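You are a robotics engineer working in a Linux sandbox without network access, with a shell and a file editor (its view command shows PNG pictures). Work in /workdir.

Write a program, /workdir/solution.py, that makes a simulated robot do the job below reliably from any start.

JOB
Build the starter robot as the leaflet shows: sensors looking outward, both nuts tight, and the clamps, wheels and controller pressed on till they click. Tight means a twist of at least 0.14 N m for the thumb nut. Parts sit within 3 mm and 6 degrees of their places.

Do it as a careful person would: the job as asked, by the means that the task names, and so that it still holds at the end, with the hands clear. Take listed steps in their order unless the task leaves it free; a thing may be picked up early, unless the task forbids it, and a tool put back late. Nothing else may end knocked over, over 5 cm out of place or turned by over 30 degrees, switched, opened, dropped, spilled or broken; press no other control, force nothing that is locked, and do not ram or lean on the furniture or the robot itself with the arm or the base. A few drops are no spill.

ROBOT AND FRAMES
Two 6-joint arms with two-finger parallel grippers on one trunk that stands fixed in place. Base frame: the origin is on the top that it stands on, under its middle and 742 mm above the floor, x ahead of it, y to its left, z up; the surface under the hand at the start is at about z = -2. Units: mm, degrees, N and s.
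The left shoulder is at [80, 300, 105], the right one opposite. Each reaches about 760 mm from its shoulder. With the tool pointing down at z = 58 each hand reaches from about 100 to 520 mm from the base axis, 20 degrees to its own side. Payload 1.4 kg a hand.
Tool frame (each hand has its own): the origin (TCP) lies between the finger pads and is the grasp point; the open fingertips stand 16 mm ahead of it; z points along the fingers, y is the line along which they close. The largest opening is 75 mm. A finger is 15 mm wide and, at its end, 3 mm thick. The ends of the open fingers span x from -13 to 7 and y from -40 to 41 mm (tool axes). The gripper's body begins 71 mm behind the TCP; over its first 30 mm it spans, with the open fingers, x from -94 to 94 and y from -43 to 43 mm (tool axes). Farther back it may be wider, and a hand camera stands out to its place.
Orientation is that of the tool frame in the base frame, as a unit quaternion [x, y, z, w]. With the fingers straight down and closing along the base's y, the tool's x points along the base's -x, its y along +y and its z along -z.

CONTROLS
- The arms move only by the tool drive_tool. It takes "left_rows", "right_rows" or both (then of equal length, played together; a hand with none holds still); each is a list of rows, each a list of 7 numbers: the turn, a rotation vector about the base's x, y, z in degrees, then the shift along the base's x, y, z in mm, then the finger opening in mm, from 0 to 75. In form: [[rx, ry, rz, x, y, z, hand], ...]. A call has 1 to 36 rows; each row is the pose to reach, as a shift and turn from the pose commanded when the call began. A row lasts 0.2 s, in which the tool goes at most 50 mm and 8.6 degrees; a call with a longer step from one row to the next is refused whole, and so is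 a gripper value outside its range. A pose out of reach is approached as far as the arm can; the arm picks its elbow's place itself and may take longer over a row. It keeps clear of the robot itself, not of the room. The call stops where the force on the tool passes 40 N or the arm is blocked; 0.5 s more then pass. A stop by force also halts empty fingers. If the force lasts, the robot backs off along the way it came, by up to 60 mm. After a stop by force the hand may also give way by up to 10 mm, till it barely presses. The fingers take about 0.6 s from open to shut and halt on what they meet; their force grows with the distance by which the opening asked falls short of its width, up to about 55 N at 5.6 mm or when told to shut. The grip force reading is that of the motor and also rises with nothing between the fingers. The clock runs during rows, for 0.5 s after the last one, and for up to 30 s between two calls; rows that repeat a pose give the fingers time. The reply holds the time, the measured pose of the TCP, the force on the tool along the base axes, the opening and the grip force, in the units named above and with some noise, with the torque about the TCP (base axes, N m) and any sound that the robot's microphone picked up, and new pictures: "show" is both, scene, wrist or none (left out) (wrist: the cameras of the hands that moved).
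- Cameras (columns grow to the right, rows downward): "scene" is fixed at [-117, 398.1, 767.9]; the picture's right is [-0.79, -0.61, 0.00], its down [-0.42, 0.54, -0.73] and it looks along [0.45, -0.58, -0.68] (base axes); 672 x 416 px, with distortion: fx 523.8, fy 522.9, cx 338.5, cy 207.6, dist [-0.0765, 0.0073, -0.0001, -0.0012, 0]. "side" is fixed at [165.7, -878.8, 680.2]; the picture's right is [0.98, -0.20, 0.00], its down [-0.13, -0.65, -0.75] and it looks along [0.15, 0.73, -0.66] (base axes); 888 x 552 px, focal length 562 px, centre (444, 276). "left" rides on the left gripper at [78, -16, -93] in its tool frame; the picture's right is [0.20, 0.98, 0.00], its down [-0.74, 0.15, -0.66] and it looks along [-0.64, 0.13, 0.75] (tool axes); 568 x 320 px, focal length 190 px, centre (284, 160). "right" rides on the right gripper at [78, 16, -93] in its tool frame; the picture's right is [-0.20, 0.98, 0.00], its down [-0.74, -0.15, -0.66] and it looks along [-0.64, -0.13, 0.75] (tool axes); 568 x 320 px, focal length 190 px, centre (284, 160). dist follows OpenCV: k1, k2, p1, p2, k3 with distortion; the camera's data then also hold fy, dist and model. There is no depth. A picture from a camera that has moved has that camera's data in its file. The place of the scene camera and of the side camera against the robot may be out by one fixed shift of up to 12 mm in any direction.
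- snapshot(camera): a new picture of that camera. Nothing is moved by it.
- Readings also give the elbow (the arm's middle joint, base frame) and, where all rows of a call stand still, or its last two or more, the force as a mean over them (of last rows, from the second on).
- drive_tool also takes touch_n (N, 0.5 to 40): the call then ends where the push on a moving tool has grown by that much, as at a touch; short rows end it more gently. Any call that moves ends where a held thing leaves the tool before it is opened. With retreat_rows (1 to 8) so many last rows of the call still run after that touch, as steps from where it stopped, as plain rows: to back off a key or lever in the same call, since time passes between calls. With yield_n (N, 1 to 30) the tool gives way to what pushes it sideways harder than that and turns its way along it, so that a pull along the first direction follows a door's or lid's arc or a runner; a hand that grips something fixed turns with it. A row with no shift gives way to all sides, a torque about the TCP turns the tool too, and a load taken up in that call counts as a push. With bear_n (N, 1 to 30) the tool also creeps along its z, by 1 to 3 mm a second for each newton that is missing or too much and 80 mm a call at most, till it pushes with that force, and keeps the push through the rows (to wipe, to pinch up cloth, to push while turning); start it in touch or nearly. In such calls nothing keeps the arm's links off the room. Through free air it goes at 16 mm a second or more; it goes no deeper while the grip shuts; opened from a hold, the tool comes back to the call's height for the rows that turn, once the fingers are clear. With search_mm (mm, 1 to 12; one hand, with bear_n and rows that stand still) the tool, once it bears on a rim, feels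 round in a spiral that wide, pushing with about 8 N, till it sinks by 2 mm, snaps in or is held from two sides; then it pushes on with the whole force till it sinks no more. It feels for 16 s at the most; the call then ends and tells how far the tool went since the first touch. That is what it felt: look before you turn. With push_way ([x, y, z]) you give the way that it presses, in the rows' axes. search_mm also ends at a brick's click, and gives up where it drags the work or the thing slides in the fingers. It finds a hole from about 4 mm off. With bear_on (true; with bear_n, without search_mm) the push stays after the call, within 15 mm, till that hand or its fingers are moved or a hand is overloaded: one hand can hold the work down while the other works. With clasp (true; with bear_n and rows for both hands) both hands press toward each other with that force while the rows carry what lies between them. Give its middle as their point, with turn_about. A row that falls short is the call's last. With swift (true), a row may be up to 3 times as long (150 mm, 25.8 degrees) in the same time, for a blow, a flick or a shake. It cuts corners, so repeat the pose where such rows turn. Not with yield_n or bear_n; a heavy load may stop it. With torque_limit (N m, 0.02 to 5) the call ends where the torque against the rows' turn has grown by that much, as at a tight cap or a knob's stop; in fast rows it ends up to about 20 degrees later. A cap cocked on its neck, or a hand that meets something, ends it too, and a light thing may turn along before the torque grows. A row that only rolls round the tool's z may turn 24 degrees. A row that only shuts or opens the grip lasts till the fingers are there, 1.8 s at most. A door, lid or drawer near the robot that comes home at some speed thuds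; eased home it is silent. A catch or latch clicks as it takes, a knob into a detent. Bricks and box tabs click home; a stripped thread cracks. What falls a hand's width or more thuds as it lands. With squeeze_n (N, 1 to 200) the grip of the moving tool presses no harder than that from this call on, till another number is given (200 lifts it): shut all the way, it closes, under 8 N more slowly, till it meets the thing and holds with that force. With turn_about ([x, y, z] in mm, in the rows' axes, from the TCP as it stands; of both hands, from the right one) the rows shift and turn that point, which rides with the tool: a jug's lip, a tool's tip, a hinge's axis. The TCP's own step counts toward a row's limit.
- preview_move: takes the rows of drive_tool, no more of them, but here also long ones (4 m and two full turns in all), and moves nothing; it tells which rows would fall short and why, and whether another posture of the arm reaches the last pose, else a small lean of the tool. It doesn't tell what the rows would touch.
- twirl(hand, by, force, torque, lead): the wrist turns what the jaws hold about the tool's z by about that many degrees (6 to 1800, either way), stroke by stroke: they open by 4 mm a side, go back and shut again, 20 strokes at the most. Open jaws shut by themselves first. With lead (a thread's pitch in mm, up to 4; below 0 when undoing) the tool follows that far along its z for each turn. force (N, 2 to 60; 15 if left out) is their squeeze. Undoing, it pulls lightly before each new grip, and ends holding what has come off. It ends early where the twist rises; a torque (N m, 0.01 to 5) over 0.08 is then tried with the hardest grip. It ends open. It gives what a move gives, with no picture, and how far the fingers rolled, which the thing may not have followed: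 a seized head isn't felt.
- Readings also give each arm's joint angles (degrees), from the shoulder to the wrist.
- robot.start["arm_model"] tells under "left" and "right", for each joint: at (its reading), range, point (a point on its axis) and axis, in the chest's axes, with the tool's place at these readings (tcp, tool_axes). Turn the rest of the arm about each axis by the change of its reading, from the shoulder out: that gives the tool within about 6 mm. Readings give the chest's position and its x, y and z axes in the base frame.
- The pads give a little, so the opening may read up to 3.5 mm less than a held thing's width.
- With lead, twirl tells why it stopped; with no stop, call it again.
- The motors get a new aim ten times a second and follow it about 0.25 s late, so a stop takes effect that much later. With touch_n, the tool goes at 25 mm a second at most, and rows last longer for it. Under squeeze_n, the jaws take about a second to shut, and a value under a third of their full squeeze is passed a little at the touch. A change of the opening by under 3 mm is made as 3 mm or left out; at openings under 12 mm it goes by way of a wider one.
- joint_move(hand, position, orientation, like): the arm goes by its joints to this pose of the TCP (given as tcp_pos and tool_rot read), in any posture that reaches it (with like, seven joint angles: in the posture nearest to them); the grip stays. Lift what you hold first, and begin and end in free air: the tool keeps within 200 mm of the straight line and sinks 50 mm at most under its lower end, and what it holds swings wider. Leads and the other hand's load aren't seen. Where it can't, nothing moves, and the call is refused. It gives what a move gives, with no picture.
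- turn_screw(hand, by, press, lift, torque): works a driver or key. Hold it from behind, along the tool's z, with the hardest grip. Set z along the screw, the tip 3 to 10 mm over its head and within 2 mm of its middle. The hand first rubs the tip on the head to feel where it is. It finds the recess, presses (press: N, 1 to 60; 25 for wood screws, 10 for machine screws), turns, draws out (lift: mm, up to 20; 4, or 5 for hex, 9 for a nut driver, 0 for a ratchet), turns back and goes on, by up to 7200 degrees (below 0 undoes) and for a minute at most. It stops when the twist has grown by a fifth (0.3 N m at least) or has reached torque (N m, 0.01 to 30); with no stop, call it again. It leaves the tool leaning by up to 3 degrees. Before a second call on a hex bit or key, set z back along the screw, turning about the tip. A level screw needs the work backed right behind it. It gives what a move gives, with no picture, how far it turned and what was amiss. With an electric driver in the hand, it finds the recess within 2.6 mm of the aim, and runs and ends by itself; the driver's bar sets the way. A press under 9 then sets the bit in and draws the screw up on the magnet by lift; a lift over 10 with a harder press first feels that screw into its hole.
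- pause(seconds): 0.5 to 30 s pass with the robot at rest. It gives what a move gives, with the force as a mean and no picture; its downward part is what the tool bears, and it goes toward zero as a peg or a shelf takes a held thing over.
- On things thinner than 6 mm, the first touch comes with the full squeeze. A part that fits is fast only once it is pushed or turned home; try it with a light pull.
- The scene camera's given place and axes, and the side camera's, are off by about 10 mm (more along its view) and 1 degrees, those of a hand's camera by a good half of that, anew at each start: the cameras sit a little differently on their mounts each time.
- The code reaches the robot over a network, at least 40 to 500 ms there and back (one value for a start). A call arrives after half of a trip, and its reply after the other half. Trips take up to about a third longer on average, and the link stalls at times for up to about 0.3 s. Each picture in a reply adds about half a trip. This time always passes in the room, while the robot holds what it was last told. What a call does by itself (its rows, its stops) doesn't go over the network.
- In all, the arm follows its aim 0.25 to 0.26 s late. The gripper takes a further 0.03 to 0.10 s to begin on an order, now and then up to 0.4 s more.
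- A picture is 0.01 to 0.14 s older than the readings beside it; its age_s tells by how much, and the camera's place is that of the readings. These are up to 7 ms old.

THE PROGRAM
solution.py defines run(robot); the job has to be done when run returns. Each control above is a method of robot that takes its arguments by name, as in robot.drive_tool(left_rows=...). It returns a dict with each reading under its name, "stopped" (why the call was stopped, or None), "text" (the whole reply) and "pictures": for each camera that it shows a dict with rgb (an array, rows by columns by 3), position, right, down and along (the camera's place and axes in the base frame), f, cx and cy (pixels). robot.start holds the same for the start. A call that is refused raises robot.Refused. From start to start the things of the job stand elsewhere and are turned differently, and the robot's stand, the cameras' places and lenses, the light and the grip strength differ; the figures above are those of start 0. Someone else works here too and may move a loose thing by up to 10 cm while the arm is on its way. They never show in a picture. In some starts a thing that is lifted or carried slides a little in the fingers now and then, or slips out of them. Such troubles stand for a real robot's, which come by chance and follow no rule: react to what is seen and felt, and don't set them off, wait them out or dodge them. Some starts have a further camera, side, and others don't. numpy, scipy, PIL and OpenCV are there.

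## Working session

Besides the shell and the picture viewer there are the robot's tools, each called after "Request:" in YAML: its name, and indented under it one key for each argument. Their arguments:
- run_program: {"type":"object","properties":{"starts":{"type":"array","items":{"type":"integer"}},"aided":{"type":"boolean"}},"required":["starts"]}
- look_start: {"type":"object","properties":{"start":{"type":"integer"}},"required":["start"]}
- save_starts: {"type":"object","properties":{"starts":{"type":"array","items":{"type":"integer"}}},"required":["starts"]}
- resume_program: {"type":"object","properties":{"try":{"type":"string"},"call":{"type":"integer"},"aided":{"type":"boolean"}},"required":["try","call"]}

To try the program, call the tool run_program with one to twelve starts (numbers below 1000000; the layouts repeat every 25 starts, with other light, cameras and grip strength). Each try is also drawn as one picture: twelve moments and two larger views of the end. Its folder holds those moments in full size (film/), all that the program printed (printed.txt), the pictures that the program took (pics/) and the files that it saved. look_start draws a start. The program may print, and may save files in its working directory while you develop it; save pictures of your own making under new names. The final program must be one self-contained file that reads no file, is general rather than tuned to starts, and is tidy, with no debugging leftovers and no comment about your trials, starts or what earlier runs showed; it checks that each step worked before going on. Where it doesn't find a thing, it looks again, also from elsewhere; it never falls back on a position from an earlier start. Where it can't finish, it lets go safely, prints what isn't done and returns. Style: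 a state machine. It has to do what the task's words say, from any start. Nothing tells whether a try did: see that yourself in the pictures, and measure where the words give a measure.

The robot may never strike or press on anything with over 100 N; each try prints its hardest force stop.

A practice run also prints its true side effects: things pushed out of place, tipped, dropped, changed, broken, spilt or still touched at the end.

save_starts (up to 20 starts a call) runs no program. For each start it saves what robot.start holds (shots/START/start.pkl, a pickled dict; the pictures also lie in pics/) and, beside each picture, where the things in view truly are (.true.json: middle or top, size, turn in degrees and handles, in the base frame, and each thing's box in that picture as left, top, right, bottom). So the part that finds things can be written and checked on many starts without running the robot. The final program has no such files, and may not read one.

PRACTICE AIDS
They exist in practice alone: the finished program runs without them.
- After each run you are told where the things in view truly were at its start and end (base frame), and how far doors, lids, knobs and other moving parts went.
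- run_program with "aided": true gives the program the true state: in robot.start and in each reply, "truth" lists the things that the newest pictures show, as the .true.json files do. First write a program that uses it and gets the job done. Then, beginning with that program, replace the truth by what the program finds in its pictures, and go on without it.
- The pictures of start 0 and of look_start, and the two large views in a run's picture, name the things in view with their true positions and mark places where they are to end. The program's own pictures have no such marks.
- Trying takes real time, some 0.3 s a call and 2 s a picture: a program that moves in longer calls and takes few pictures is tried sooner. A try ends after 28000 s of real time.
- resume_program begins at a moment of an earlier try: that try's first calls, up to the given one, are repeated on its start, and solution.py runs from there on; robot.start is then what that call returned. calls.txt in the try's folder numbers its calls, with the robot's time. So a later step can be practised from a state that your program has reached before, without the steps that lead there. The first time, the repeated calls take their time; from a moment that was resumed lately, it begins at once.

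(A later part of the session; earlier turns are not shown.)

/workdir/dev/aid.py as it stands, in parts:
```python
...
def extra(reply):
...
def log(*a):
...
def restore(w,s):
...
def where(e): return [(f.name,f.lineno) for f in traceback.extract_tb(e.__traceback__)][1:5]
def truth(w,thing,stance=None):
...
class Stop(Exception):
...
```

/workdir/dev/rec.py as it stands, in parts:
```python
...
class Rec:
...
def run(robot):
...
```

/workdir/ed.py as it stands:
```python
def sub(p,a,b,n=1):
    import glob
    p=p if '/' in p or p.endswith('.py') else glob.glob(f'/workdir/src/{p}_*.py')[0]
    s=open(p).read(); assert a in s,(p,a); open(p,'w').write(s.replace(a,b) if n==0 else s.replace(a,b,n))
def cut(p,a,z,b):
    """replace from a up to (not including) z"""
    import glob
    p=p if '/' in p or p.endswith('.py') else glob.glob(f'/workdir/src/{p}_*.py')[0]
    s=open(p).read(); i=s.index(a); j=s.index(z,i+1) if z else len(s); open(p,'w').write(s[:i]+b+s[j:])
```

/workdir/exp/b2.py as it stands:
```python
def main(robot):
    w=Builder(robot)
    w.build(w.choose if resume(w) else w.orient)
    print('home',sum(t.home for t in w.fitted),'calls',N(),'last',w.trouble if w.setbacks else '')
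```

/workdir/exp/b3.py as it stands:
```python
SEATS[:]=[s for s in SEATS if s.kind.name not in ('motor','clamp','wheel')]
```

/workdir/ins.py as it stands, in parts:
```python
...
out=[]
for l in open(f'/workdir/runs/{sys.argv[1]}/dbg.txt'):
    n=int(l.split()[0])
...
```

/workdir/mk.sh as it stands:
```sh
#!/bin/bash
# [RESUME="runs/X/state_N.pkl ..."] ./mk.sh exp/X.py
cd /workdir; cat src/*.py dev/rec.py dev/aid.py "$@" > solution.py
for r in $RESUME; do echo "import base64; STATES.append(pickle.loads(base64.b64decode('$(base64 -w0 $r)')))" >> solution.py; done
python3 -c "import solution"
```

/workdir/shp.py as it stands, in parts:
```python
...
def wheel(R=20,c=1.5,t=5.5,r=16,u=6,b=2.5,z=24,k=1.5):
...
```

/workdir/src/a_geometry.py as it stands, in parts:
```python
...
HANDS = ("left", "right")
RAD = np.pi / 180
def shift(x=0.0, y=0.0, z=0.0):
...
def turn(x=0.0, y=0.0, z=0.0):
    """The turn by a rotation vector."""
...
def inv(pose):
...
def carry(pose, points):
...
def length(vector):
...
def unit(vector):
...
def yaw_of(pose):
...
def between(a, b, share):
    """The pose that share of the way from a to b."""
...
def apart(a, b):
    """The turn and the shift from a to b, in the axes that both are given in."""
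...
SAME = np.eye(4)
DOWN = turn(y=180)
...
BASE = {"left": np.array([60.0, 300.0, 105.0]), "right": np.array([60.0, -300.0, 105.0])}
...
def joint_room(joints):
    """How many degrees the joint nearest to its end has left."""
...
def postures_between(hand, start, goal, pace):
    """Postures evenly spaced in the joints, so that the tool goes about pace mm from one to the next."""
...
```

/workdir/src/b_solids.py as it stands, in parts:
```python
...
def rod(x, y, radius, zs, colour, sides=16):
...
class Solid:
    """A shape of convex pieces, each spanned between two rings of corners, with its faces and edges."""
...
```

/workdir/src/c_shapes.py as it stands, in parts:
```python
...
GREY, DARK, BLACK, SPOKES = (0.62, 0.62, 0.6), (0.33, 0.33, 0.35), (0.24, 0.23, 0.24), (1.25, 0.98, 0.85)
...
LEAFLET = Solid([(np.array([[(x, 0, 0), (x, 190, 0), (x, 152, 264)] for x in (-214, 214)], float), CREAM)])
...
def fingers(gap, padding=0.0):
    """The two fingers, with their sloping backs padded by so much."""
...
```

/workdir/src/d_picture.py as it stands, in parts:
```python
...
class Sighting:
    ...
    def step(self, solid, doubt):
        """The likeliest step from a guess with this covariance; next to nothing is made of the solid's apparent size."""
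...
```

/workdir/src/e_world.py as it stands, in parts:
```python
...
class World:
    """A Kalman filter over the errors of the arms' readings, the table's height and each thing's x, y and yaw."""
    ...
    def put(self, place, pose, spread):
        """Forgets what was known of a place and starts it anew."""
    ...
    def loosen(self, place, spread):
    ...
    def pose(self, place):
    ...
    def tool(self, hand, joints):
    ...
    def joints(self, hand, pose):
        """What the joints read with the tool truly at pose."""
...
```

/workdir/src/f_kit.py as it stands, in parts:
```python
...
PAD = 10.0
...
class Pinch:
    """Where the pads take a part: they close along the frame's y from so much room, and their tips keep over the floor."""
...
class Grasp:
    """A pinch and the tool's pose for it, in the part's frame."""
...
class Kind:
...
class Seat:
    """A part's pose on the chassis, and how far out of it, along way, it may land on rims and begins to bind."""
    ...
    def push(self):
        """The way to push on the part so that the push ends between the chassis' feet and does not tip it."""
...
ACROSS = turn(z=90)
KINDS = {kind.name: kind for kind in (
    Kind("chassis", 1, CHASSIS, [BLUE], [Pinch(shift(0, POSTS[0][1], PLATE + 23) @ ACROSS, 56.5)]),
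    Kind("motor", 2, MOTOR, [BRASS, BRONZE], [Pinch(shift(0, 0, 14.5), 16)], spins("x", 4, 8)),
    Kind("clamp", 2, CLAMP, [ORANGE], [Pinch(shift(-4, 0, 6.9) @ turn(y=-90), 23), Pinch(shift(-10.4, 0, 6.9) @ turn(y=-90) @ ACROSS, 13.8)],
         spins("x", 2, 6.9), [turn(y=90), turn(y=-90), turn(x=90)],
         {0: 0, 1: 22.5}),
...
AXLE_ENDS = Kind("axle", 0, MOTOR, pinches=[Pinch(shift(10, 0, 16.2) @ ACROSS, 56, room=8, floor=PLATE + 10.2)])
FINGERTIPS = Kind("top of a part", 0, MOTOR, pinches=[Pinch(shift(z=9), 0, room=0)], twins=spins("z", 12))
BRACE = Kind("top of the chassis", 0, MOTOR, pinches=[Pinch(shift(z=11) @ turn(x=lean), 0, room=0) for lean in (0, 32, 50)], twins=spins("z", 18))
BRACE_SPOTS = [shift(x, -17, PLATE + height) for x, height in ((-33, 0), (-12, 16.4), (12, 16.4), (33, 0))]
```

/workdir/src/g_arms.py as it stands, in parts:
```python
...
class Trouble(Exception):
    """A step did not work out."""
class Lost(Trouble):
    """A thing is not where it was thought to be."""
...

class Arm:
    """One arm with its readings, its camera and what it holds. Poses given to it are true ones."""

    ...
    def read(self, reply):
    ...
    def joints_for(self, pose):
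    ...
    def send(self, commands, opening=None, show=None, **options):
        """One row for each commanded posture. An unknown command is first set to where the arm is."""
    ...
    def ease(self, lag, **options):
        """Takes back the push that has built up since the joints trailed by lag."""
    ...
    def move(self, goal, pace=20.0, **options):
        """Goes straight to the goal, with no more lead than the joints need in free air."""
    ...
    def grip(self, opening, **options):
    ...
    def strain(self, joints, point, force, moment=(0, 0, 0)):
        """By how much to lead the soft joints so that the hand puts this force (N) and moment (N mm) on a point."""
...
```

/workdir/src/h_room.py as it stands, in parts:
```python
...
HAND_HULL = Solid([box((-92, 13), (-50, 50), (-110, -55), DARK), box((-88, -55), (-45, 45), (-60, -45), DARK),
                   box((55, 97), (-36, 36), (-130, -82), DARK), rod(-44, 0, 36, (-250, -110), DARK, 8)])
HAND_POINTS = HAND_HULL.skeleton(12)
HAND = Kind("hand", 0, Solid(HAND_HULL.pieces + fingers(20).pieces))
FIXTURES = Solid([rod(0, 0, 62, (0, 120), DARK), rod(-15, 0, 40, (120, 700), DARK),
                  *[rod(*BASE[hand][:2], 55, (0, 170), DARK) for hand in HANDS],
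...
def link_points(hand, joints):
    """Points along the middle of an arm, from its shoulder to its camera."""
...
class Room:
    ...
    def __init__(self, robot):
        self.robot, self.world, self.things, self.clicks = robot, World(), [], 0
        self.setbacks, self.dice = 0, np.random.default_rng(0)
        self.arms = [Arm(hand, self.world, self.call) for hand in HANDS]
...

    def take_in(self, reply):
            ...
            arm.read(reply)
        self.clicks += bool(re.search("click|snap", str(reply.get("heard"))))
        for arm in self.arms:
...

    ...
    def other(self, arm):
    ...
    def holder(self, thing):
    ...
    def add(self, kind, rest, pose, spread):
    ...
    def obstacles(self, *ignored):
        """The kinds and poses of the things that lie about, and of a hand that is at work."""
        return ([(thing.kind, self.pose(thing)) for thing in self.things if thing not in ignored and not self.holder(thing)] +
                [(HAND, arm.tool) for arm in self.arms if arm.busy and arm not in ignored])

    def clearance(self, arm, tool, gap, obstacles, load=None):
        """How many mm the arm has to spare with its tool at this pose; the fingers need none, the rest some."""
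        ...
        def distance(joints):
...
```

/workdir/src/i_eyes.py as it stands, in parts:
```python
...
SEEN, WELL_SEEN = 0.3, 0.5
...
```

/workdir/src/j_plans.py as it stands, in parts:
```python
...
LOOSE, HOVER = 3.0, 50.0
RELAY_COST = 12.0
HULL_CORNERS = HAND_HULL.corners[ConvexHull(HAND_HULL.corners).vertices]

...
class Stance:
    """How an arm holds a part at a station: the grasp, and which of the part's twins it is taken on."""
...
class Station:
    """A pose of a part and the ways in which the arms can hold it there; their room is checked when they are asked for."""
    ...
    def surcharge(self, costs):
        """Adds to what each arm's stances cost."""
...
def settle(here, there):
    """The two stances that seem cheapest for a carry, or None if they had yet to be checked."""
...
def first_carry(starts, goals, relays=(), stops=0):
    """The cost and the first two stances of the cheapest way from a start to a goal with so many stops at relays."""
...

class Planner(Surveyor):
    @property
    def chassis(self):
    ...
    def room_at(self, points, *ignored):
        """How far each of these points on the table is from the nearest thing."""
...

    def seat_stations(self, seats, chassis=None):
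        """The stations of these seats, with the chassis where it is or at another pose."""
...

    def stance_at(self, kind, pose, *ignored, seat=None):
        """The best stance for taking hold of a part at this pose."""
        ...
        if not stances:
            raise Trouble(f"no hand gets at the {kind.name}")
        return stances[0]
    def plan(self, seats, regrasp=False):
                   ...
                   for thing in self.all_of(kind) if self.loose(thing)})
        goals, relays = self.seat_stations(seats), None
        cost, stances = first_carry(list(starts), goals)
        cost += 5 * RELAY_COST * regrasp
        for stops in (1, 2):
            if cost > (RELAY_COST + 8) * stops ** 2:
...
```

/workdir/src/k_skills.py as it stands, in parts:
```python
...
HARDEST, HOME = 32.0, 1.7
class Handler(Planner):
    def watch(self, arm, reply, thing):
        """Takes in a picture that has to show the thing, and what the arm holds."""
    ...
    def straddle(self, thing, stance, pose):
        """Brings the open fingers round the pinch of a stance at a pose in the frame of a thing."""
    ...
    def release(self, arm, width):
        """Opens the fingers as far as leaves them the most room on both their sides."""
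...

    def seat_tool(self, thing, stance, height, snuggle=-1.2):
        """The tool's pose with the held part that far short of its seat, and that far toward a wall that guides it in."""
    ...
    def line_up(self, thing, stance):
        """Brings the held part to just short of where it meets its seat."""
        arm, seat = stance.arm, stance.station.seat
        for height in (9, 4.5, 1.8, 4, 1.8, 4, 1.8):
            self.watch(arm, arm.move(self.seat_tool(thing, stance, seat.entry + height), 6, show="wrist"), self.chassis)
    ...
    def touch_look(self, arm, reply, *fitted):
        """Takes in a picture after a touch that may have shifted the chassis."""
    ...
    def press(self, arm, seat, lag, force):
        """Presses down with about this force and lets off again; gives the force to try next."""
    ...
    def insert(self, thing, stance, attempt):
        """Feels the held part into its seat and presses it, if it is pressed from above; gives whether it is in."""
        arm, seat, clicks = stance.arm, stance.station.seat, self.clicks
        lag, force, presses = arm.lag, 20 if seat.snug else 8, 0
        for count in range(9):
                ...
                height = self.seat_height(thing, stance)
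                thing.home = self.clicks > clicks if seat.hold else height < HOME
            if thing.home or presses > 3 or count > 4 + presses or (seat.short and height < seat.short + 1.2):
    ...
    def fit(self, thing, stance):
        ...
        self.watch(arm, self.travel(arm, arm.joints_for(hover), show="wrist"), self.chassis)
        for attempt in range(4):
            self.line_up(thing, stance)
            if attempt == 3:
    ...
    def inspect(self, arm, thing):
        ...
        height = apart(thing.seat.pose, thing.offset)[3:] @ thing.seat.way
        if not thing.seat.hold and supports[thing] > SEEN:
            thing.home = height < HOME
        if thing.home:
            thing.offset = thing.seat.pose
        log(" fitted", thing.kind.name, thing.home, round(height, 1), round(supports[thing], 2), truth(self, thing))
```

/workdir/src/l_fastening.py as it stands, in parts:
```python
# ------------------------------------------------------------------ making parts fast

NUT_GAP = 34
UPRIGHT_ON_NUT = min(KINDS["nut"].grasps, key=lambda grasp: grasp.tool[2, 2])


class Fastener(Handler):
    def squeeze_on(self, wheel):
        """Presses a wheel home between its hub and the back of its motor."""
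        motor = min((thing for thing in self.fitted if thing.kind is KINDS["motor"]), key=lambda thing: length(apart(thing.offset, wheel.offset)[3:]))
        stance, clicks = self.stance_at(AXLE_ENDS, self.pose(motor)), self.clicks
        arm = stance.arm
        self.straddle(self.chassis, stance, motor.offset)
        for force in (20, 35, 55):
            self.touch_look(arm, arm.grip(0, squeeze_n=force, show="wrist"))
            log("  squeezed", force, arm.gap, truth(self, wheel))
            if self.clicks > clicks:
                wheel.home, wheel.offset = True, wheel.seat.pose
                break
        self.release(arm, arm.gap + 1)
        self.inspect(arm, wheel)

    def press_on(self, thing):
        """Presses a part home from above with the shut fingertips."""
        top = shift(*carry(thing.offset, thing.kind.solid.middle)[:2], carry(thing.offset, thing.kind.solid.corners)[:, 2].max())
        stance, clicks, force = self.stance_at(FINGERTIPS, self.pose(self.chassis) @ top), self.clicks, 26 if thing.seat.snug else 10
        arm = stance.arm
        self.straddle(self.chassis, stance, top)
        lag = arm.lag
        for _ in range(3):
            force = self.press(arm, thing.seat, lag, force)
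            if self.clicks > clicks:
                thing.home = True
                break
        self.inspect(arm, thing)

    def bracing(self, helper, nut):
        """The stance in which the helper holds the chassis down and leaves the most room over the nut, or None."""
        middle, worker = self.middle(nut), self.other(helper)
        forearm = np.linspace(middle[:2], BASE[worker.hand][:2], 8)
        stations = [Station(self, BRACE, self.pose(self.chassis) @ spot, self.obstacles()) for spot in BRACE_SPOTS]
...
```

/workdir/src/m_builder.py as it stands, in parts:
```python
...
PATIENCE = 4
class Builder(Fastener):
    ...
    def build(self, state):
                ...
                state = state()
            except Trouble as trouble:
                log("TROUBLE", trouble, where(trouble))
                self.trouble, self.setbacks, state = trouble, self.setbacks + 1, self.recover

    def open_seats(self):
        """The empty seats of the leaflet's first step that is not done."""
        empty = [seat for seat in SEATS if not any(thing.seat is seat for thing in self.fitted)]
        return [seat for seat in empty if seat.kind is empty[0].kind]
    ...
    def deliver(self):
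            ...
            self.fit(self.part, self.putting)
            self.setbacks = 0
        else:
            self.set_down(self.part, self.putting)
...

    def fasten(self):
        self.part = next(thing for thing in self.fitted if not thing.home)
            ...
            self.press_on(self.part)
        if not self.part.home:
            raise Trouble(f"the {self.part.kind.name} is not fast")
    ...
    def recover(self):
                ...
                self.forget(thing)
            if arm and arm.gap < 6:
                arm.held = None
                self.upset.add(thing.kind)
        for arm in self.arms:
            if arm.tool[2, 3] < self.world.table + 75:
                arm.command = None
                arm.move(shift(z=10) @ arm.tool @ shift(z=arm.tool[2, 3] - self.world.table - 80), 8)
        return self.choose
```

```bash
cd /workdir
python3 - <<'E'
from ed import *
sub('g','''class Arm:''','''class Awkward(Trouble):
    """The chassis stands badly for the next step."""


class Arm:''')
sub('h','''HAND = Kind("hand", 0, Solid(HAND_HULL.pieces + fingers(20).pieces))
''','''HAND = Kind("hand", 0, Solid(HAND_HULL.pieces + fingers(0).pieces))
LINK = Kind("link", 0, Solid([rod(0, 0, 55, (-45, 45), DARK, 8)]))
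''')
sub('h','''        """The kinds and poses of the things that lie about, and of a hand that is at work."""
        return ([(thing.kind, self.pose(thing)) for thing in self.things if thing not in ignored and not self.holder(thing)] +
                [(HAND, arm.tool) for arm in self.arms if arm.busy and arm not in ignored])
''','''        """The kinds and poses of the things that lie about, and of an arm that is at work."""
        obstacles = [(thing.kind, self.pose(thing)) for thing in self.things if thing not in ignored and not self.holder(thing)]
        for arm in self.arms:
            if arm.busy and arm not in ignored:
                obstacles += [(HAND, arm.tool)] + [(LINK, shift(*point)) for point in link_points(arm.hand, arm.joints)[:-11:2]]
        return obstacles
''')
sub('f','''BRACE_SPOTS =''','''ON_THREAD = Grasp(Pinch(SAME, 22, room=12), shift(z=14 + PAD) @ DOWN)
BRACE_SPOTS =''')
sub('f','@ ACROSS, 56.5)])','@ ACROSS, 57, room=18)])')
sub('j','''            raise Trouble(f"no hand gets at the {kind.name}")''','''            raise Awkward(f"no hand gets at the {kind.name}")''')
sub('j','''        goals, relays = self.seat_stations(seats), None
''','''        goals, relays = self.seat_stations(seats), None
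        if not first_carry(goals, goals)[1]:
            raise Awkward(f"no hand gets at the place of the {kind.name}")
''')
cut('j','    def seat_stations(','    def stance_at','''    def seat_stations(self, seats):
        return [Station(self, seat.kind, self.pose(self.chassis) @ seat.pose, self.obstacles(), seat=seat) for seat in seats]

    def plan_slide(self):
        """The part by which to slide the chassis over the table to a handier pose, and the stances at both ends."""
        handle = next((thing for thing in self.fitted if thing.kind is KINDS["deck"]), self.chassis)
        built, start = [self.chassis, *self.fitted], self.pose(self.chassis)
        offset, steps = inv(start) @ self.pose(handle), np.arange(-150, 151, 15)
        moves = [(shift(x, y) @ start @ turn(z=yaw), np.hypot(x, y) / 60 + abs(yaw) / 90)
                 for x in steps for y in steps for yaw in range(-105, 106, 15)]
        moves = sorted(((cost + awkwardness(pose), pose) for pose, cost in moves), key=lambda move: move[0])
        moves = [move for move in moves if move[0] < awkwardness(start) - 0.5]
        moves = moves[:150] + moves[150::len(moves) // 500 + 1]
        swept = [carry(between(start, pose, share), FOOTPRINT) for _, pose in moves for share in np.linspace(0, 1, 9)]
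        rooms = self.room_at(np.reshape(swept, (-1, 3)), *built).reshape(-1, 9, len(FOOTPRINT)).min(2)
        tight = np.maximum(np.minimum(rooms[:, 0], 16) - rooms.min(1), 0) ** 2 / 12 + 4 * (rooms[:, 1:] < 4).sum(1) ** 2
        obstacles = self.obstacles(*built)
        goals = [Station(self, handle.kind, moves[index][1] @ offset, obstacles, moves[index][0] + tight[index])
                 for index in np.argsort([cost for cost, _ in moves] + tight)[:120]]
        stances = first_carry([Station(self, handle.kind, start @ offset, self.obstacles(handle))], goals)[1]
        if not stances:
            raise Trouble("the chassis cannot be brought to a handier place")
        log("slide", stances[0].arm.hand, apart(start, stances[1].station.pose @ inv(offset)), round(awkwardness(start)), round(awkwardness(stances[1].station.pose @ inv(offset))), round(stances[1].cost))
        return handle, *stances

''')
sub('j','''class Planner(''','''def awkwardness(chassis):
    """How badly the chassis stands for one hand to work on its rear while the other holds its front."""
    rear, front, costs = carry(chassis, (0, 45, 0))[:2], carry(chassis, (0, -17, 0))[:2], []
    for worker, helper in itertools.permutations(BASE[hand][:2] for hand in HANDS):
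        strains = np.maximum(np.abs([length(rear - worker) - 320, length(front - helper) - 440]) - (60, 90), 0) / 25
        facing = np.arccos(np.clip(unit(front - rear) @ unit(unit(helper - front) + unit(rear - worker)), -1, 1)) / RAD
        costs.append(strains @ strains + (facing / 20) ** 2)
    return min(costs)


class Planner(''')
sub('j','HULL_CORNERS =','FOOTPRINT = np.vstack([np.linspace(a, b, 9) for a, b in itertools.pairwise(\n    [(30, -60, 0), (46, -44, 0), (59, 8, 0), (59, 48, 0), (46, 60, 0), (0, 60, 0), (-46, 60, 0), (-59, 48, 0), (-59, 8, 0), (-46, -44, 0), (-30, -60, 0), (30, -60, 0)])])\nHULL_CORNERS =')
sub('k','''    def seat_tool(''','''    def slide(self, handle, here, there):
        """Slides the chassis over the table by a part of it."""
        arm, start, pinch = here.arm, self.pose(self.chassis), here.grasp.pinch
        offset = inv(start) @ here.station.pose
        self.straddle(self.chassis, here, offset)
        arm.grip(0, squeeze_n=20)
        start, goal, lag = self.pose(self.chassis), there.station.pose @ inv(offset), arm.lag
        hold, count = inv(start) @ arm.tool, int(np.abs(apart(start, goal)).max() / 4) + 2
        postures = [arm.joints_for(between(start, goal, share) @ hold) for share in np.linspace(0, 1, count)]
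        arm.send([joints + lag + arm.strain(joints, self.world.tool(arm.hand, joints)[:3, 3], (0, 0, -2)) for joints in postures])
        self.world.put(self.chassis.place, arm.tool @ inv(hold), (3, 3, 4))
        self.release(arm, max(arm.gap + 1, pinch.width))
        arm.ease(lag)
        self.watch(arm, self.withdraw(arm), self.chassis)

    def seat_tool(''')
# clicks are counted for each part
sub('k','''        arm, seat, clicks = stance.arm, stance.station.seat, self.clicks
        lag, force, presses = arm.lag, 20 if seat.snug else 8, 0''','''        arm, seat = stance.arm, stance.station.seat
        lag, force, presses = arm.lag, 17 if seat.snug else 8, 0''')
sub('k','self.clicks > clicks if seat.hold else height < HOME','self.clicked if seat.hold else height < HOME')
sub('k','''        for attempt in range(4):
            self.line_up''','''        self.clicked = False
        for attempt in range(4):
            self.line_up''')
sub('k','''        if not thing.seat.hold and supports[thing] > SEEN:
            thing.home = height < HOME
''','''        if not thing.seat.hold and supports[thing] > SEEN:
            thing.home = abs(height) < HOME + (1.5 if thing.home else 0.5)
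        elif thing.seat.hold in ("hooks", "shaft", "click"):
            thing.home = self.clicked
''')
sub('h','self.clicks = robot, World(), [], 0','self.clicked = robot, World(), [], False')
sub('h','self.clicks += bool(','self.clicked |= bool(')
open('src/l_fastening.py','w').write('''# ------------------------------------------------------------------ making parts fast

TWIST, THREAD_TURNS = 0.28, 6.2


class Fastener(Handler):
    def squeeze_on(self, wheel):
        """Presses a wheel home between its hub and the back of its motor."""
        motor = min((thing for thing in self.fitted if thing.kind is KINDS["motor"]), key=lambda thing: length(apart(thing.offset, wheel.offset)[3:]))
        stance = self.stance_at(AXLE_ENDS, self.pose(motor))
        arm = stance.arm
        self.straddle(self.chassis, stance, motor.offset)
        for force in (20, 35, 55):
            if not self.clicked:
                self.touch_look(arm, arm.grip(0, squeeze_n=force, show="wrist"))
                log("  squeezed", force, arm.gap, truth(self, wheel))
        self.release(arm, arm.gap + 1)
        self.inspect(arm, wheel)

    def press_on(self, thing):
        """Presses a part from above with the shut fingertips till it clicks."""
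        top = shift(*carry(thing.offset, thing.kind.solid.middle)[:2], carry(thing.offset, thing.kind.solid.corners)[:, 2].max())
        stance, force = self.stance_at(FINGERTIPS, self.pose(self.chassis) @ top), 26
        arm = stance.arm
        self.straddle(self.chassis, stance, top)
        lag = arm.lag
        for _ in range(3):
            if not self.clicked:
                force = self.press(arm, thing.seat, lag, force)
        self.inspect(arm, thing)

    def press_again(self, thing):
        """Takes hold of a part that stands proud of its seat and presses it in."""
        stance = self.stance_at(thing.kind, self.pose(self.chassis) @ thing.seat.pose, thing, seat=thing.seat)
        arm = stance.arm
        self.straddle(self.chassis, stance, between(thing.seat.pose, thing.offset, 0.7))
        lag = arm.lag
        arm.grip(0, squeeze_n=45)
        self.press(arm, thing.seat, lag, HARDEST if thing.seat.snug else 15)
        self.release(arm, stance.grasp.pinch.width)
        self.inspect(arm, thing)

    def bracing(self, helper, nut):
        """The stance in which the helper holds the chassis down and leaves the most room over the nut, or None."""
        middle, worker = self.middle(nut), self.other(helper)
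        forearm = np.linspace(middle[:2], BASE[worker.hand][:2], 8)
        stations = [Station(self, BRACE, self.pose(self.chassis) @ spot, self.obstacles()) for spot in BRACE_SPOTS]
        for station in stations:
            hull = (station.tools[..., :3, :3] @ HAND_POINTS[::3].T + station.tools[..., :3, 3:]).swapaxes(-1, -2) - middle
            near = np.hypot(length(hull[..., :2]), 3 * np.maximum(45 - hull[..., 2], 0)).min(-1)
            wrist = length((station.tools @ (-44, 0, -240, 1))[..., None, :2] - forearm).min(-1)
            crowding = np.maximum(125 - near, 0) / 2 + np.maximum(210 - wrist, 0) / 3
            station.surcharge([crowding if arm is helper else np.inf for arm in self.arms])
        stances = first_carry(stations, stations)[1]
        return stances and stances[0]

    def nut_tool(self, nut, angle):
        return self.pose(self.chassis) @ nut.seat.pose @ turn(z=-angle) @ ON_THREAD.tool

    def stroke(self, brace, nut):
        """The longest run of angles through which the hand that does not brace can turn the nut."""
        arm, obstacles, gap = self.other(brace.arm), self.obstacles(nut), ON_THREAD.pinch.gap
        helper = [(HAND, brace.station.pose @ brace.twin @ brace.grasp.tool)]

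        def free(tool):
            return (joint_room(arm.joints_for(tool)) > 6 and self.clearance(arm, tool, gap, obstacles) > -1 and
                    all(self.clearance(arm, tool @ shift(z=-back), gap, helper) > 12 for back in (0, HOVER)))

        marks = "".join("x" if free(self.nut_tool(nut, angle)) else "-" for angle in range(0, 360, 8))
        return 8 * np.arange(*max(re.finditer("x*", 2 * marks), key=lambda run: len(run[0])).span())

    def twist(self, arm, nut, angles):
        """Turns a nut through one stroke and lets go; gives how far it went if the twist stopped it, else None."""
        lag = arm.lag
        arm.grip(0, squeeze_n=40)
        if abs(arm.gap - ON_THREAD.pinch.width) > 4:
            arm.grip(ON_THREAD.pinch.gap)
            raise Lost(nut)
        start = arm.tool
        postures = [arm.joints_for(self.nut_tool(nut, angle)) for angle in angles]
        reply = arm.send([joints + lag + arm.strain(joints, start[:3, 3], (0, 0, -3)) for joints in postures], torque_limit=TWIST)
        turned = (10 - apart(start, arm.tool)[2]) % 360 - 10
        log("  twist", round(turned), arm.torque[2], apart(self.nut_tool(nut, 0), arm.tool)[3:], self.other(arm).force)
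        arm.send([arm.joints + lag], ON_THREAD.pinch.gap)
        return turned if reply["stopped"] else None

    def screw_down(self, nut):
        """Turns a nut down stroke by stroke till it twice stands the twist, while the other hand holds the chassis."""
        braces = filter(None, (self.bracing(arm, nut) for arm in self.arms))
        brace, angles = max(((brace, self.stroke(brace, nut)) for brace in braces), key=lambda way: len(way[1]), default=(None, []))
        log("brace", brace and (brace.arm.hand, round(brace.cost)), 8 * len(angles))
        if len(angles) < max(11 - 3 * self.slides, 5):
            raise Awkward("the two hands have no room at the nut")
        helper, arm, stops = brace.arm, self.other(brace.arm), 0
        self.straddle(self.chassis, brace, inv(self.pose(self.chassis)) @ brace.station.pose)
        lag, helper.busy = helper.lag, True
        bearing = lag + helper.strain(helper.joints, carry(helper.tool, (0, 0, 16)), (0, 0, -18))
        helper.ease(bearing)
        self.world.loosen(self.chassis.place, 2)
        self.straddle(self.chassis, Stance(None, arm, ON_THREAD, turn(z=-angles[0]), 0), nut.seat.pose)
        for _ in range(int(1.6 * 360 * THREAD_TURNS / np.ptp(angles)) + 6):
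            turned = self.twist(arm, nut, angles[0] + np.arange(0, 33, 2) if stops else angles)
            stops = 0 if turned is None else stops + 1
            if stops > 2:
                nut.home = True
                break
            if stops:
                helper.ease(bearing)
            back = [arm.joints_for(self.nut_tool(nut, angle)) for angle in angles[::-1]]
            back = [joints for joints in back if joints[5] < arm.joints[5] - 2] + back[-1:]
            self.touch_look(arm, arm.send(np.add(postures_between(arm.hand, arm.joints, back[0], 8) + back, arm.free_lag), show="wrist"))
            log("    ", truth(self, nut))
            arm.settle(self.nut_tool(nut, angles[0]), 1.5)
        self.withdraw(arm)
        helper.ease(lag)
        self.inspect(helper, nut)
        helper.busy = False


''')
sub('h','self.setbacks, self.dice = 0, np','self.setbacks, self.slides, self.dice = 0, 0, np')
cut('m','    def fasten(','        if not self.part.home','''    def shift_chassis(self):
        self.slides += 1
        self.slide(*self.plan_slide())
        return self.choose

    def fasten(self):
        self.part = next(thing for thing in self.fitted if not thing.home)
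        ways = {"": self.press_again, "hooks": self.press_on, "click": self.press_on, "shaft": self.squeeze_on, "thread": self.screw_down}
        ways[self.part.seat.hold](self.part)
''')
sub('m','''            except Trouble as trouble:
                log("TROUBLE", trouble, where(trouble))
                self.trouble, self.setbacks, state = trouble, self.setbacks + 1, self.recover
''','''            except Trouble as trouble:
                log("TROUBLE", trouble, where(trouble))
                if isinstance(trouble, Awkward) and self.slides < PATIENCE:
                    state = self.shift_chassis
                else:
                    self.trouble, self.setbacks, state = trouble, self.setbacks + 1, self.recover
''')
sub('m','            self.setbacks = 0\n','            self.setbacks = self.slides = 0\n')
sub('m','''                arm.command = None
''','''                arm.command, arm.busy = None, False
''')
E
./mk.sh exp/b2.py; sed -n 149,161p src/a_geometry.py; sed -n 20,40p src/e_world.py; grep -n "def " src/ib_survey.py; sed -n '/def forget/,/^    def /p' src/ib_survey.py
```

```text
def joint_room(joints):
    """How many degrees the joint nearest to its end has left."""
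    return np.minimum(joints - LOWEST, HIGHEST - joints).min(-1)


def postures_between(hand, start, goal, pace):
    """Postures evenly spaced in the joints, so that the tool goes about pace mm from one to the next."""
    poses = [forward(hand, joints) for joints in np.linspace(start, goal, 7)]
    steps = np.array([to_step(inv(a) @ b) for a, b in zip(poses, poses[1:])])
    count = int(6 * max(length(steps[:, 3:]).max(), 5.8 * length(steps[:, :3]).max()) / pace) + 1
    return list(np.linspace(start, goal, count + 1)[1:])


    def table(self):
        return self.state[TABLE]

    def new_place(self):
        self.state, self.cov = np.pad(self.state, (0, 3)), np.pad(self.cov, (0, 3))
        return np.arange(len(self.state) - 3, len(self.state))

    def put(self, place, pose, spread):
        """Forgets what was known of a place and starts it anew."""
        self.state[place] = pose[0, 3], pose[1, 3], yaw_of(pose)
        self.cov[place], self.cov[:, place] = 0, 0
        self.loosen(place, spread)

    def loosen(self, place, spread):
        self.cov[place, place] += np.square(spread)

    def pose(self, place):
        x, y, yaw = self.state[place]
        return shift(x, y, self.table) @ turn(z=yaw)

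    def travel(self, hand, degrees):
8:def stated_camera(data):
14:def around(point, width):
20:    def __init__(self, robot):
28:    def middle(self, thing):
31:    def all_of(self, kind):
34:    def loose(self, thing):
37:    def forget(self, thing):
43:    def unexplained(self):
48:    def hand_views(self):
51:    def locate_leaflet(self):
66:    def refine_leaflet(self):
71:    def kit_area(self, points):
77:    def sharpness(self, arm, tool):
87:    def viewpoints(self, margin):
101:    def spot(self, arm, picture):
125:    def surprise(self, arm, find, thing):
135:    def oddness(self, arm, find, thing):
139:    def credit(self, arm, find, thing):
149:    def scan(self, arm, reply):
167:    def weed(self, missed):
178:    def lacking(self, kinds):
181:    def at_hand(self, kind):
185:    def survey(self, kinds, looks):
    def forget(self, thing):
        """Drops what is known of a thing and of what is fitted on it, and draws the next looks to where it was."""
        self.unseen += 3 * around(self.middle(thing), 70)
        gone = [thing] + self.fitted * (thing.kind is KINDS["chassis"])
        self.things = [other for other in self.things if other not in gone]

    def unexplained(self):
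```

```bash
cd /workdir && python3 - <<'E'
from ed import *
sub('m','''            if arm and arm.gap < 6:
                arm.held = None
                self.upset.add(thing.kind)
''','''            if arm and arm.gap < 6:
                arm.held = None
                self.upset.add(thing.kind)
            if thing.seat:
                self.fitted.remove(thing)
                self.upset.add(thing.kind)
''')
E
RESUME="runs/029_start11/state_338.pkl runs/029_start6/state_330.pkl" ./mk.sh exp/b3.py exp/b2.py
```

```text
(no output)
```

Request:
resume_program:
  try: "029_start6"
  call: 330
  aided: true

```text
start 6: the program ran to its end; ended at 1956 s after 405 calls; force stops 1, the hardest at 58 N; side effects: none; picture: runs/036_start6/film.png
truly, at the start (base frame, mm): robot chassis middle [356.0, -81.0, 23.0], turned -176.0 degrees; square motor middle [185.0, 126.0, 7.0], turned 89.0 degrees; square motor middle [247.0, -67.0, 7.0], turned 85.0 degrees; spacer middle [246.0, 118.0, 11.0], turned 92.0 degrees; spacer middle [199.0, 45.0, 11.0], turned 84.0 degrees; spacer middle [174.0, -144.0, 11.0], turned -146.0 degrees; spacer middle [288.0, -196.0, 11.0], turned -117.0 degrees; deck board middle [380.0, 259.0, 16.0], turned -69.0 degrees; yellow battery middle [389.0, 391.0, 6.0], turned 124.0 degrees; wall sensor middle [284.0, -347.0, 13.0], turned -100.0 degrees; wall sensor middle [457.0, -126.0, 13.0], turned -122.0 degrees; wall sensor middle [438.0, -255.0, 13.0], turned -1.0 degrees; motor clamp middle [231.0, 165.0, 6.0], turned 33.0 degrees; drive wheel middle [144.0, 217.0, 22.0], turned -123.0 degrees; thumb nut middle [301.0, 73.0, 6.0], turned 111.0 degrees; motor clamp middle [421.0, 17.0, 6.0], turned 18.0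 degrees
truly, at the end (base frame, mm): robot chassis middle [331.0, -77.0, 23.0], turned 159.0 degrees; square motor middle [185.0, 126.0, 7.0], turned 89.0 degrees; square motor middle [247.0, -67.0, 7.0], turned 85.0 degrees; spacer middle [282.0, -110.0, 23.0], turned -85.0 degrees; spacer middle [304.0, -74.0, 23.0], turned -83.0 degrees; spacer middle [344.0, -135.0, 23.0], turned 113.0 degrees; spacer middle [353.0, -93.0, 23.0], turned -163.0 degrees; deck board middle [321.0, -103.0, 40.0], turned 159.0 degrees; yellow battery middle [338.0, -61.0, 18.0], turned 159.0 degrees; wall sensor middle [315.0, -24.0, 25.0], turned -155.0 degrees; wall sensor middle [378.0, -49.0, 25.0], turned 114.0 degrees; wall sensor middle [350.0, -27.0, 26.0], turned 158.0 degrees; motor clamp middle [231.0, 165.0, 6.0], turned 33.0 degrees; drive wheel middle [144.0, 217.0, 22.0], turned -123.0 degrees; thumb nut middle [344.0, -135.0, 44.0], turned 63.0 degrees; motor clamp middle [421.0, 17.0, 6.0], turned 18.0 degrees
home 9 calls 404 last no nut was found
```

```bash
cd /workdir && cat > d.py <<'E'
# d.py RUN [a b] : dbg lines, twist lines packed
import sys,re,glob
run=sorted(glob.glob(f'/workdir/runs/{sys.argv[1]}*'))[0]; a,b=map(int,sys.argv[2:4]) if len(sys.argv)>3 else (0,99999)
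for l in open(run+'/dbg.txt'):
    n=int(l.split()[0]); w=l.split()
    if not a<=n<=b or len(w)<2: continue
    if w[1]=='twist': print(f"t{w[2]}/{float(w[3])*100:.0f}",end=' ')
    elif w[1].startswith('T['): print(re.sub(r'\s+',' ',' '.join(w[1:])),end='; ') if '-t' in sys.argv else 0
    elif 'the torque grew' in l: print('Q',end=' ')
    else: print(re.sub(r'\s+',' ',l)[:170])
E
python3 d.py 036 0 999 -t
```

```text
0 plan nut 0 right [285.9 72.6] [ 356.8 -146.2] [0, 0] 
10 picked -1.3 [ 0. 0.3 -0. 0. -0.8 -0.6] 
14 above [-0.1 0.1 0. -0.1 0.5 12.6] T[350, -91, 23]165/0 [ 0 0 13]/0 
15 in [ 0.1 -0.4 -0.1 -1. 0.1 7.7] [-0.7 0.4 -0.3] T[350, -91, 23]165/0 [ 0 -2 8]/1 
16 in [-0. -0.4 -0.9 -1. 0.5 4.6] [0.6 0.1 3.7] T[350, -90, 23]166/0 [-1 0 5]/1 
18 release 10.0 -0.4 
19 fitted nut False 6.3 0.65 T[350, -90, 23]166/0 [0 0 5]/0 
19 brace ('left', 13) 176 
t168/1 T[352, -90, 23]166/0 [0 0 5]/0; t168/4 T[352, -90, 23]166/0 [0 0 5]/0; t167/8 T[352, -89, 23]166/0 [-1 0 4]/0; t168/3 T[353, -89, 23]166/0 [-1 0 4]/0; t168/3 T[353, -89, 23]167/0 [ 0 -1 3]/0; t168/3 T[353, -88, 23]166/0 [-1 0 3]/0; t168/5 T[353, -88, 23]167/0 [0 0 3]/0; t168/7 T[354, -88, 23]167/0 [ 0 -1 2]/0; t167/5 T[354, -88, 23]167/0 [ 0 -1 2]/0; t168/1 T[354, -87, 23]167/0 [0 0 2]/0; t168/3 T[354, -87, 23]167/0 [0 0 1]/0; t168/2 T[354, -87, 23]167/0 [0 0 1]/0; t167/20 T[354, -87, 23]167/0 [-1 -1 0]/0; 103 > stopped in row 14 (right hand): the held thing left the tool; the commanded pose is now the measured one 
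t102/-1 T[353, -89, 23]158/0 [1 0 0]/0; 112 TROUBLE the nut is not where it was [('fasten', 2210), ('screw_down', 2105), ('twist', 2081)] 
116 plan nut 2 right [149.8 0.3] [ 363.1 -140.7] [0, 0] 
126 picked -1.3 [ 0.1 0.1 -0. 0.5 -0.9 -0.3] 
127 TROUBLE the chassis is not where it was [('deliver', 2196), ('fit', 1977), ('watch', 1796)] 
129 plan nut 1 right [ 169.1 -350.9] [ 282.7 -121.1] [0] 
134 above [ 0.3 -0. 0.1 -0. 0.7 12.8] T[349, -92, 23]153/0 - 
135 in [ 0.1 -0. -0.2 0.4 0.4 6.6] [0.4 0.8 0.6] T[349, -92, 23]153/0 - 
136 in [ 0.1 0. -0.3 0.7 0.1 4.2] [0.2 0.2 5.1] T[349, -92, 24]153/0 - 
138 release 10.0 0.0 
139 fitted nut False 4.4 0.57 T[349, -92, 23]153/0 - 
139 brace ('left', 21) 64 
139 TROUBLE the two hands have no room at the nut [('fasten', 2210), ('screw_down', 2096)] 
139 slide right [ 0. 0. 15. 0. -0. -0.] 1 0 0 
151 release 8.600000000000001 0.3 
153 brace ('left', 20) 64 
155 > the left forearm leant on something, up to 13 N 
156 > the left forearm leant on something, up to 13 N 
157 > the left forearm leant on something, up to 8 N 
t56/5 T[349, -95, 23]166/0 -; t56/3 T[349, -95, 23]166/0 -; t55/2 T[349, -95, 23]166/0 -; t56/2 T[349, -95, 23]166/0 -; t55/5 T[349, -95, 23]166/0 -; t56/4 T[348, -95, 23]166/0 -; t56/6 T[348, -95, 23]166/0 -; t56/4 T[348, -95, 23]166/0 -; t56/-1 T[348, -95, 23]166/0 -; t56/5 T[348, -95, 23]166/0 -; t56/4 T[348, -95, 23]166/0 -; t56/3 T[348, -95, 23]166/0 -; t55/2 T[348, -95, 23]166/0 -; t56/7 T[348, -95, 23]167/0 -; t56/1 T[348, -95, 23]167/0 -; t56/3 T[348, -95, 23]167/0 -; t56/5 T[347, -95, 23]167/0 -; t55/3 T[347, -95, 23]167/0 -; t55/2 T[347, -94, 23]167/0 -; t55/6 T[347, -95, 23]167/0 -; t56/3 T[347, -94, 23]167/0 -; t56/5 T[347, -94, 23]167/0 -; t55/3 T[347, -94, 23]167/0 -; t56/6 T[347, -94, 23]167/0 -; t56/1 T[347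, -94, 23]167/0 -; t56/6 T[347, -94, 23]167/0 -; t56/3 T[347, -94, 23]167/0 -; t55/4 T[347, -94, 23]167/0 -; t56/3 T[347, -95, 23]168/0 -; t56/1 T[347, -95, 23]168/0 -; t56/3 T[347, -95, 23]168/0 -; t55/4 T[346, -94, 23]168/0 -; t56/5 T[346, -94, 23]168/0 -; t56/6 T[346, -95, 23]168/0 -; t56/3 T[346, -95, 23]168/0 -; t55/8 T[346, -95, 23]168/0 -; t56/5 T[346, -95, 23]168/0 -; t56/5 T[346, -95, 23]168/0 -; t56/10 T[346, -95, 23]168/0 -; t54/15 T[344, -90, 23]176/0 -; 380 TROUBLE the nut is not where it was [('fasten', 2210), ('screw_down', 2105), ('twist', 2081)] 
404 TROUBLE no nut was found [('seek_part', 2187)] 
404 TROUBLE no nut was found [('seek_part', 2187)] 
404 TROUBLE no nut was found [('seek_part', 2187)] 
```

```bash
cd /workdir && python3 - <<'E'
from tl import *
d,L=newlog('036_start6')
for n in [*range(93,112),155,156,157,158,*range(368,380)]:
    nm,a,r=L[n]
    if 'right_force' not in r: continue
    h='left' if 'left_rows' in a else 'right'
    print(n,h[0],len(a.get(h+'_rows',[])),np.round(r[h+'_tcp_pos']).astype(int),r[h+'_joint angles'][-1] if h=='right' else r[h+'_joint angles'],r[h+'_force'],r[h+'_torque'][2],r[h+'_finger_gap'],r[h+'_gripper_force'],'H',r['left_force'][2])
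E
python3 v.py 036_start6 100 105 155 376 -s 1.0 -c 2 -b f
```

```text
93 r 22 [ 376 -139   60] 109.6 [0.1, 0.8, 1.3] 0.02 20.7 34.8 H 15.7
94 r 1 [ 375 -141   58] 110.1 [0.0, -0.2, -0.9] -0.01 34.0 0.0 H 15.3
95 r 29 [ 377 -132   57] -45.8 [-0.7, -0.4, -0.2] 0.0 34.0 0.2 H 14.5
96 r 1 [ 377 -132   60] -46.1 [4.1, 1.7, 0.7] -0.01 34.0 0.0 H 14.2
97 r 1 [ 376 -132   60] -46.0 [1.5, 0.9, 0.2] 0.02 20.4 34.5 H 14.1
98 r 22 [ 377 -138   58] 108.4 [3.1, 0.7, 3.5] 0.2 20.4 34.2 H 15.2
99 r 1 [ 377 -138   57] 108.6 [-0.5, 0.8, 0.7] 0.0 34.3 0.1 H 15.6
100 r 27 [ 379 -130   57] -46.0 [1.2, -0.2, 0.5] 0.01 34.3 0.1 H 15.4
101 r 2 [ 376 -131   60] -45.9 [1.4, 0.5, -0.3] 0.0 34.3 0.0 H 15.1
102 r 1 [ 375 -132   60] -46.3 [-0.2, -1.2, 0.7] 0.02 20.7 35.3 H 15.2
103 r 22 [ 383 -147   52] 44.5 [0.0, 0.6, -0.3] -0.01 0.0 0.0 H 0.2
104 r 1 [ 382 -144   55] 44.5 [0.1, 0.0, -0.6] 0.03 34.0 0.1 H 0.8
105 l 2 [306 -71  47] [63.4, 10.7, 0.0, 134.3, -17.1, 93.7, -80.8] [0.7, -0.6, 1.3] -0.02 0.0 11.4 H 1.3
106 r 19 [ 378 -125   60] -45.3 [0.6, 0.8, 0.4] 0.0 34.0 0.0 H 0.4
107 r 3 [ 382 -126   61] -46.2 [0.8, 3.3, 0.3] 0.01 34.0 0.1 H 0.9
108 r 3 [ 386 -126   63] -46.4 [1.8, 1.8, 1.9] -0.05 34.0 0.1 H 1.6
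109 r 4 [ 384 -127   65] -45.9 [-0.6, -0.3, -0.6] 0.03 34.0 0.0 H 0.8
110 r 4 [ 383 -127   65] -46.0 [0.5, 1.2, 0.7] 0.0 34.0 0.0 H 0.5
111 r 1 [ 380 -130   64] -46.1 [-0.5, -0.2, -0.5] 0.03 0.0 24.7 H 0.4
155 l 20 [390 -60  77] [32.6, 59.1, 0.0, 39.0, 78.2, 33.8, -32.0] [0.2, -0.3, 1.2] 0.02 0.0 32.6 H 1.2
156 l 4 [382 -70  52] [34.0, 59.1, 0.0, 45.2, 71.3, 34.0, -28.4] [-1.9, -0.9, 0.3] -0.01 0.0 33.4 H 0.3
157 l 5 [370 -75  36] [35.3, 58.3, 0.0, 50.6, 66.8, 33.9, -25.3] [1.8, 0.3, 1.2] 0.0 0.0 33.0 H 1.2
158 l 4 [369 -77  35] [35.5, 57.7, 0.0, 51.9, 65.3, 33.9, -25.0] [1.9, -1.0, 2.3] 0.0 0.0 33.4 H 2.3
368 r 1 [ 302 -131   57] 105.9 [-1.0, -0.6, 0.1] -0.02 34.0 0.1 H 15.9
369 r 14 [ 307 -132   59] 52.5 [-1.6, -0.2, -0.9] -0.05 34.0 0.1 H 15.1
370 r 2 [ 304 -129   58] 52.7 [0.9, 0.0, 0.3] 0.01 34.0 0.1 H 15.2
371 r 1 [ 305 -129   57] 52.6 [0.8, 0.6, 1.9] 0.0 20.7 34.0 H 16.0
372 r 8 [ 303 -129   58] 104.5 [-0.5, 1.0, 2.8] 0.15 20.7 34.8 H 15.1
373 r 1 [ 302 -130   57] 104.2 [-0.6, -0.9, -0.5] -0.04 34.0 0.1 H 15.0
374 r 13 [ 313 -140   58] 54.6 [0.0, -3.0, -0.3] -0.4 33.7 0.0 H 15.3
375 r 5 [ 314 -138   58] 52.6 [4.1, -5.4, 3.0] -0.48 33.7 0.1 H 15.5
376 r 5 [ 313 -138   58] 52.1 [5.1, -5.1, 3.2] -0.45 33.7 0.0 H 15.9
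377 r 5 [ 313 -138   58] 51.9 [3.9, -5.3, 3.5] -0.4 33.7 0.1 H 15.3
378 r 5 [ 313 -138   58] 51.7 [3.6, -5.9, 3.9] -0.44 33.7 0.0 H 16.0
379 r 1 [ 306 -124   57] 50.7 [2.7, -0.7, 0.1] 0.0 0.0 26.4 H 14.8
```

View /tmp/m.png

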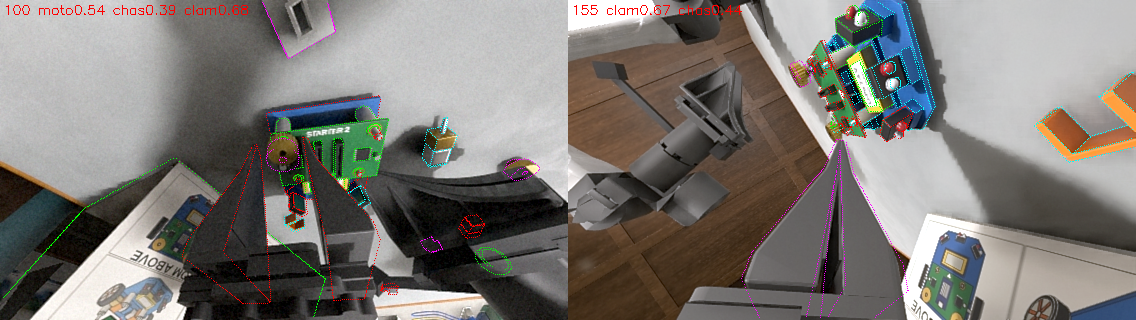

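```bash
cd /workdir && cat > exp/n2.py <<'E'
TOTAL=[0]
def twist(self,arm,nut,angles):
    lag=arm.lag; arm.grip(0,squeeze_n=200); start=arm.tool
    def go(angs,**o):
        P=[arm.joints_for(self.nut_tool(nut,a)) for a in angs]
        return arm.send([j+lag+arm.strain(j,start[:3,3],(0,0,-2)) for j in P],**o)
    if TOTAL[0]<1950: go(angles); TOTAL[0]+=np.ptp(angles)
    else:
        o=[]
        for a in angles[1:13]:
            r=go([a-4,a],show='wrist'); t=[t for t in r['truth'] if t['name']=='thumb nut']; c=[t for t in r['truth'] if t['name']=='robot chassis']
            o.append('%d/%d%s'%(arm.torque[2]*100,(t[0]['yaw']-c[0]['yaw'])%360 if t and c else -1,extra(r)))
        TOTAL[0]+=96
        print(*o,r[arm.hand+'_gripper_force'],apart(start,arm.tool)[3:],truth(self,nut))
        if TOTAL[0]>2420: arm.grip(34); raise Stop(self)
    arm.send([arm.joints+lag],34)
Fastener.twist=twist
E
RESUME="runs/036_start6/state_19.pkl" ./mk.sh exp/b3.py exp/n2.py exp/b2.py; grep -c . runs/036_start6/calls.txt; sed -n 330,333p runs/036_start6/calls.txt; sed -n 348,352p runs/036_start6/calls.txt
cat > t_leaf.py <<'E'
from t_sv import *
import t_sv
d,L=newlog('036_start6'); t_sv.REC=Rec(Fake(full(d,L,0))); w=Builder(t_sv.REC); restore(w,pickle.load(open(d+'/state_153.pkl','rb')))
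P=w.pose(w.leaflet); print(P[:3,3],yaw_of(P))
for n in (154,155,156,157,158):
    a=w.arms[0]; a.read(L[n][2]); pts=carry(inv(P),link_points('left',a.joints))
    print(n,LEAFLET.distance(pts,150).round().astype(int), LEAFLET.distance(carry(inv(P)@a.tool,HAND_POINTS),150).min().round())
print(pts.round()[14:23])
E
python3 t_leaf.py
```

```text
735
330 884.2 s drive_tool
331 884.8 s snapshot
332 890.8 s drive_tool
333 896.3 s drive_tool
348 923.8 s drive_tool
349 925.4 s drive_tool
350 927.7 s drive_tool
351 932.5 s drive_tool
352 940.6 s drive_tool
[456.3  73.3  -0.2] -81.0Traceback (most recent call last):
  File "/workdir/t_leaf.py", line 7, in <module>
    print(n,LEAFLET.distance(pts,150).round().astype(int), LEAFLET.distance(carry(inv(P)@a.tool,HAND_POINTS),150).min().round())
            ^^^^^^^^^^^^^^^^^^^^^^^^^^^^^^^
AttributeError: 'int' object has no attribute 'round'
```

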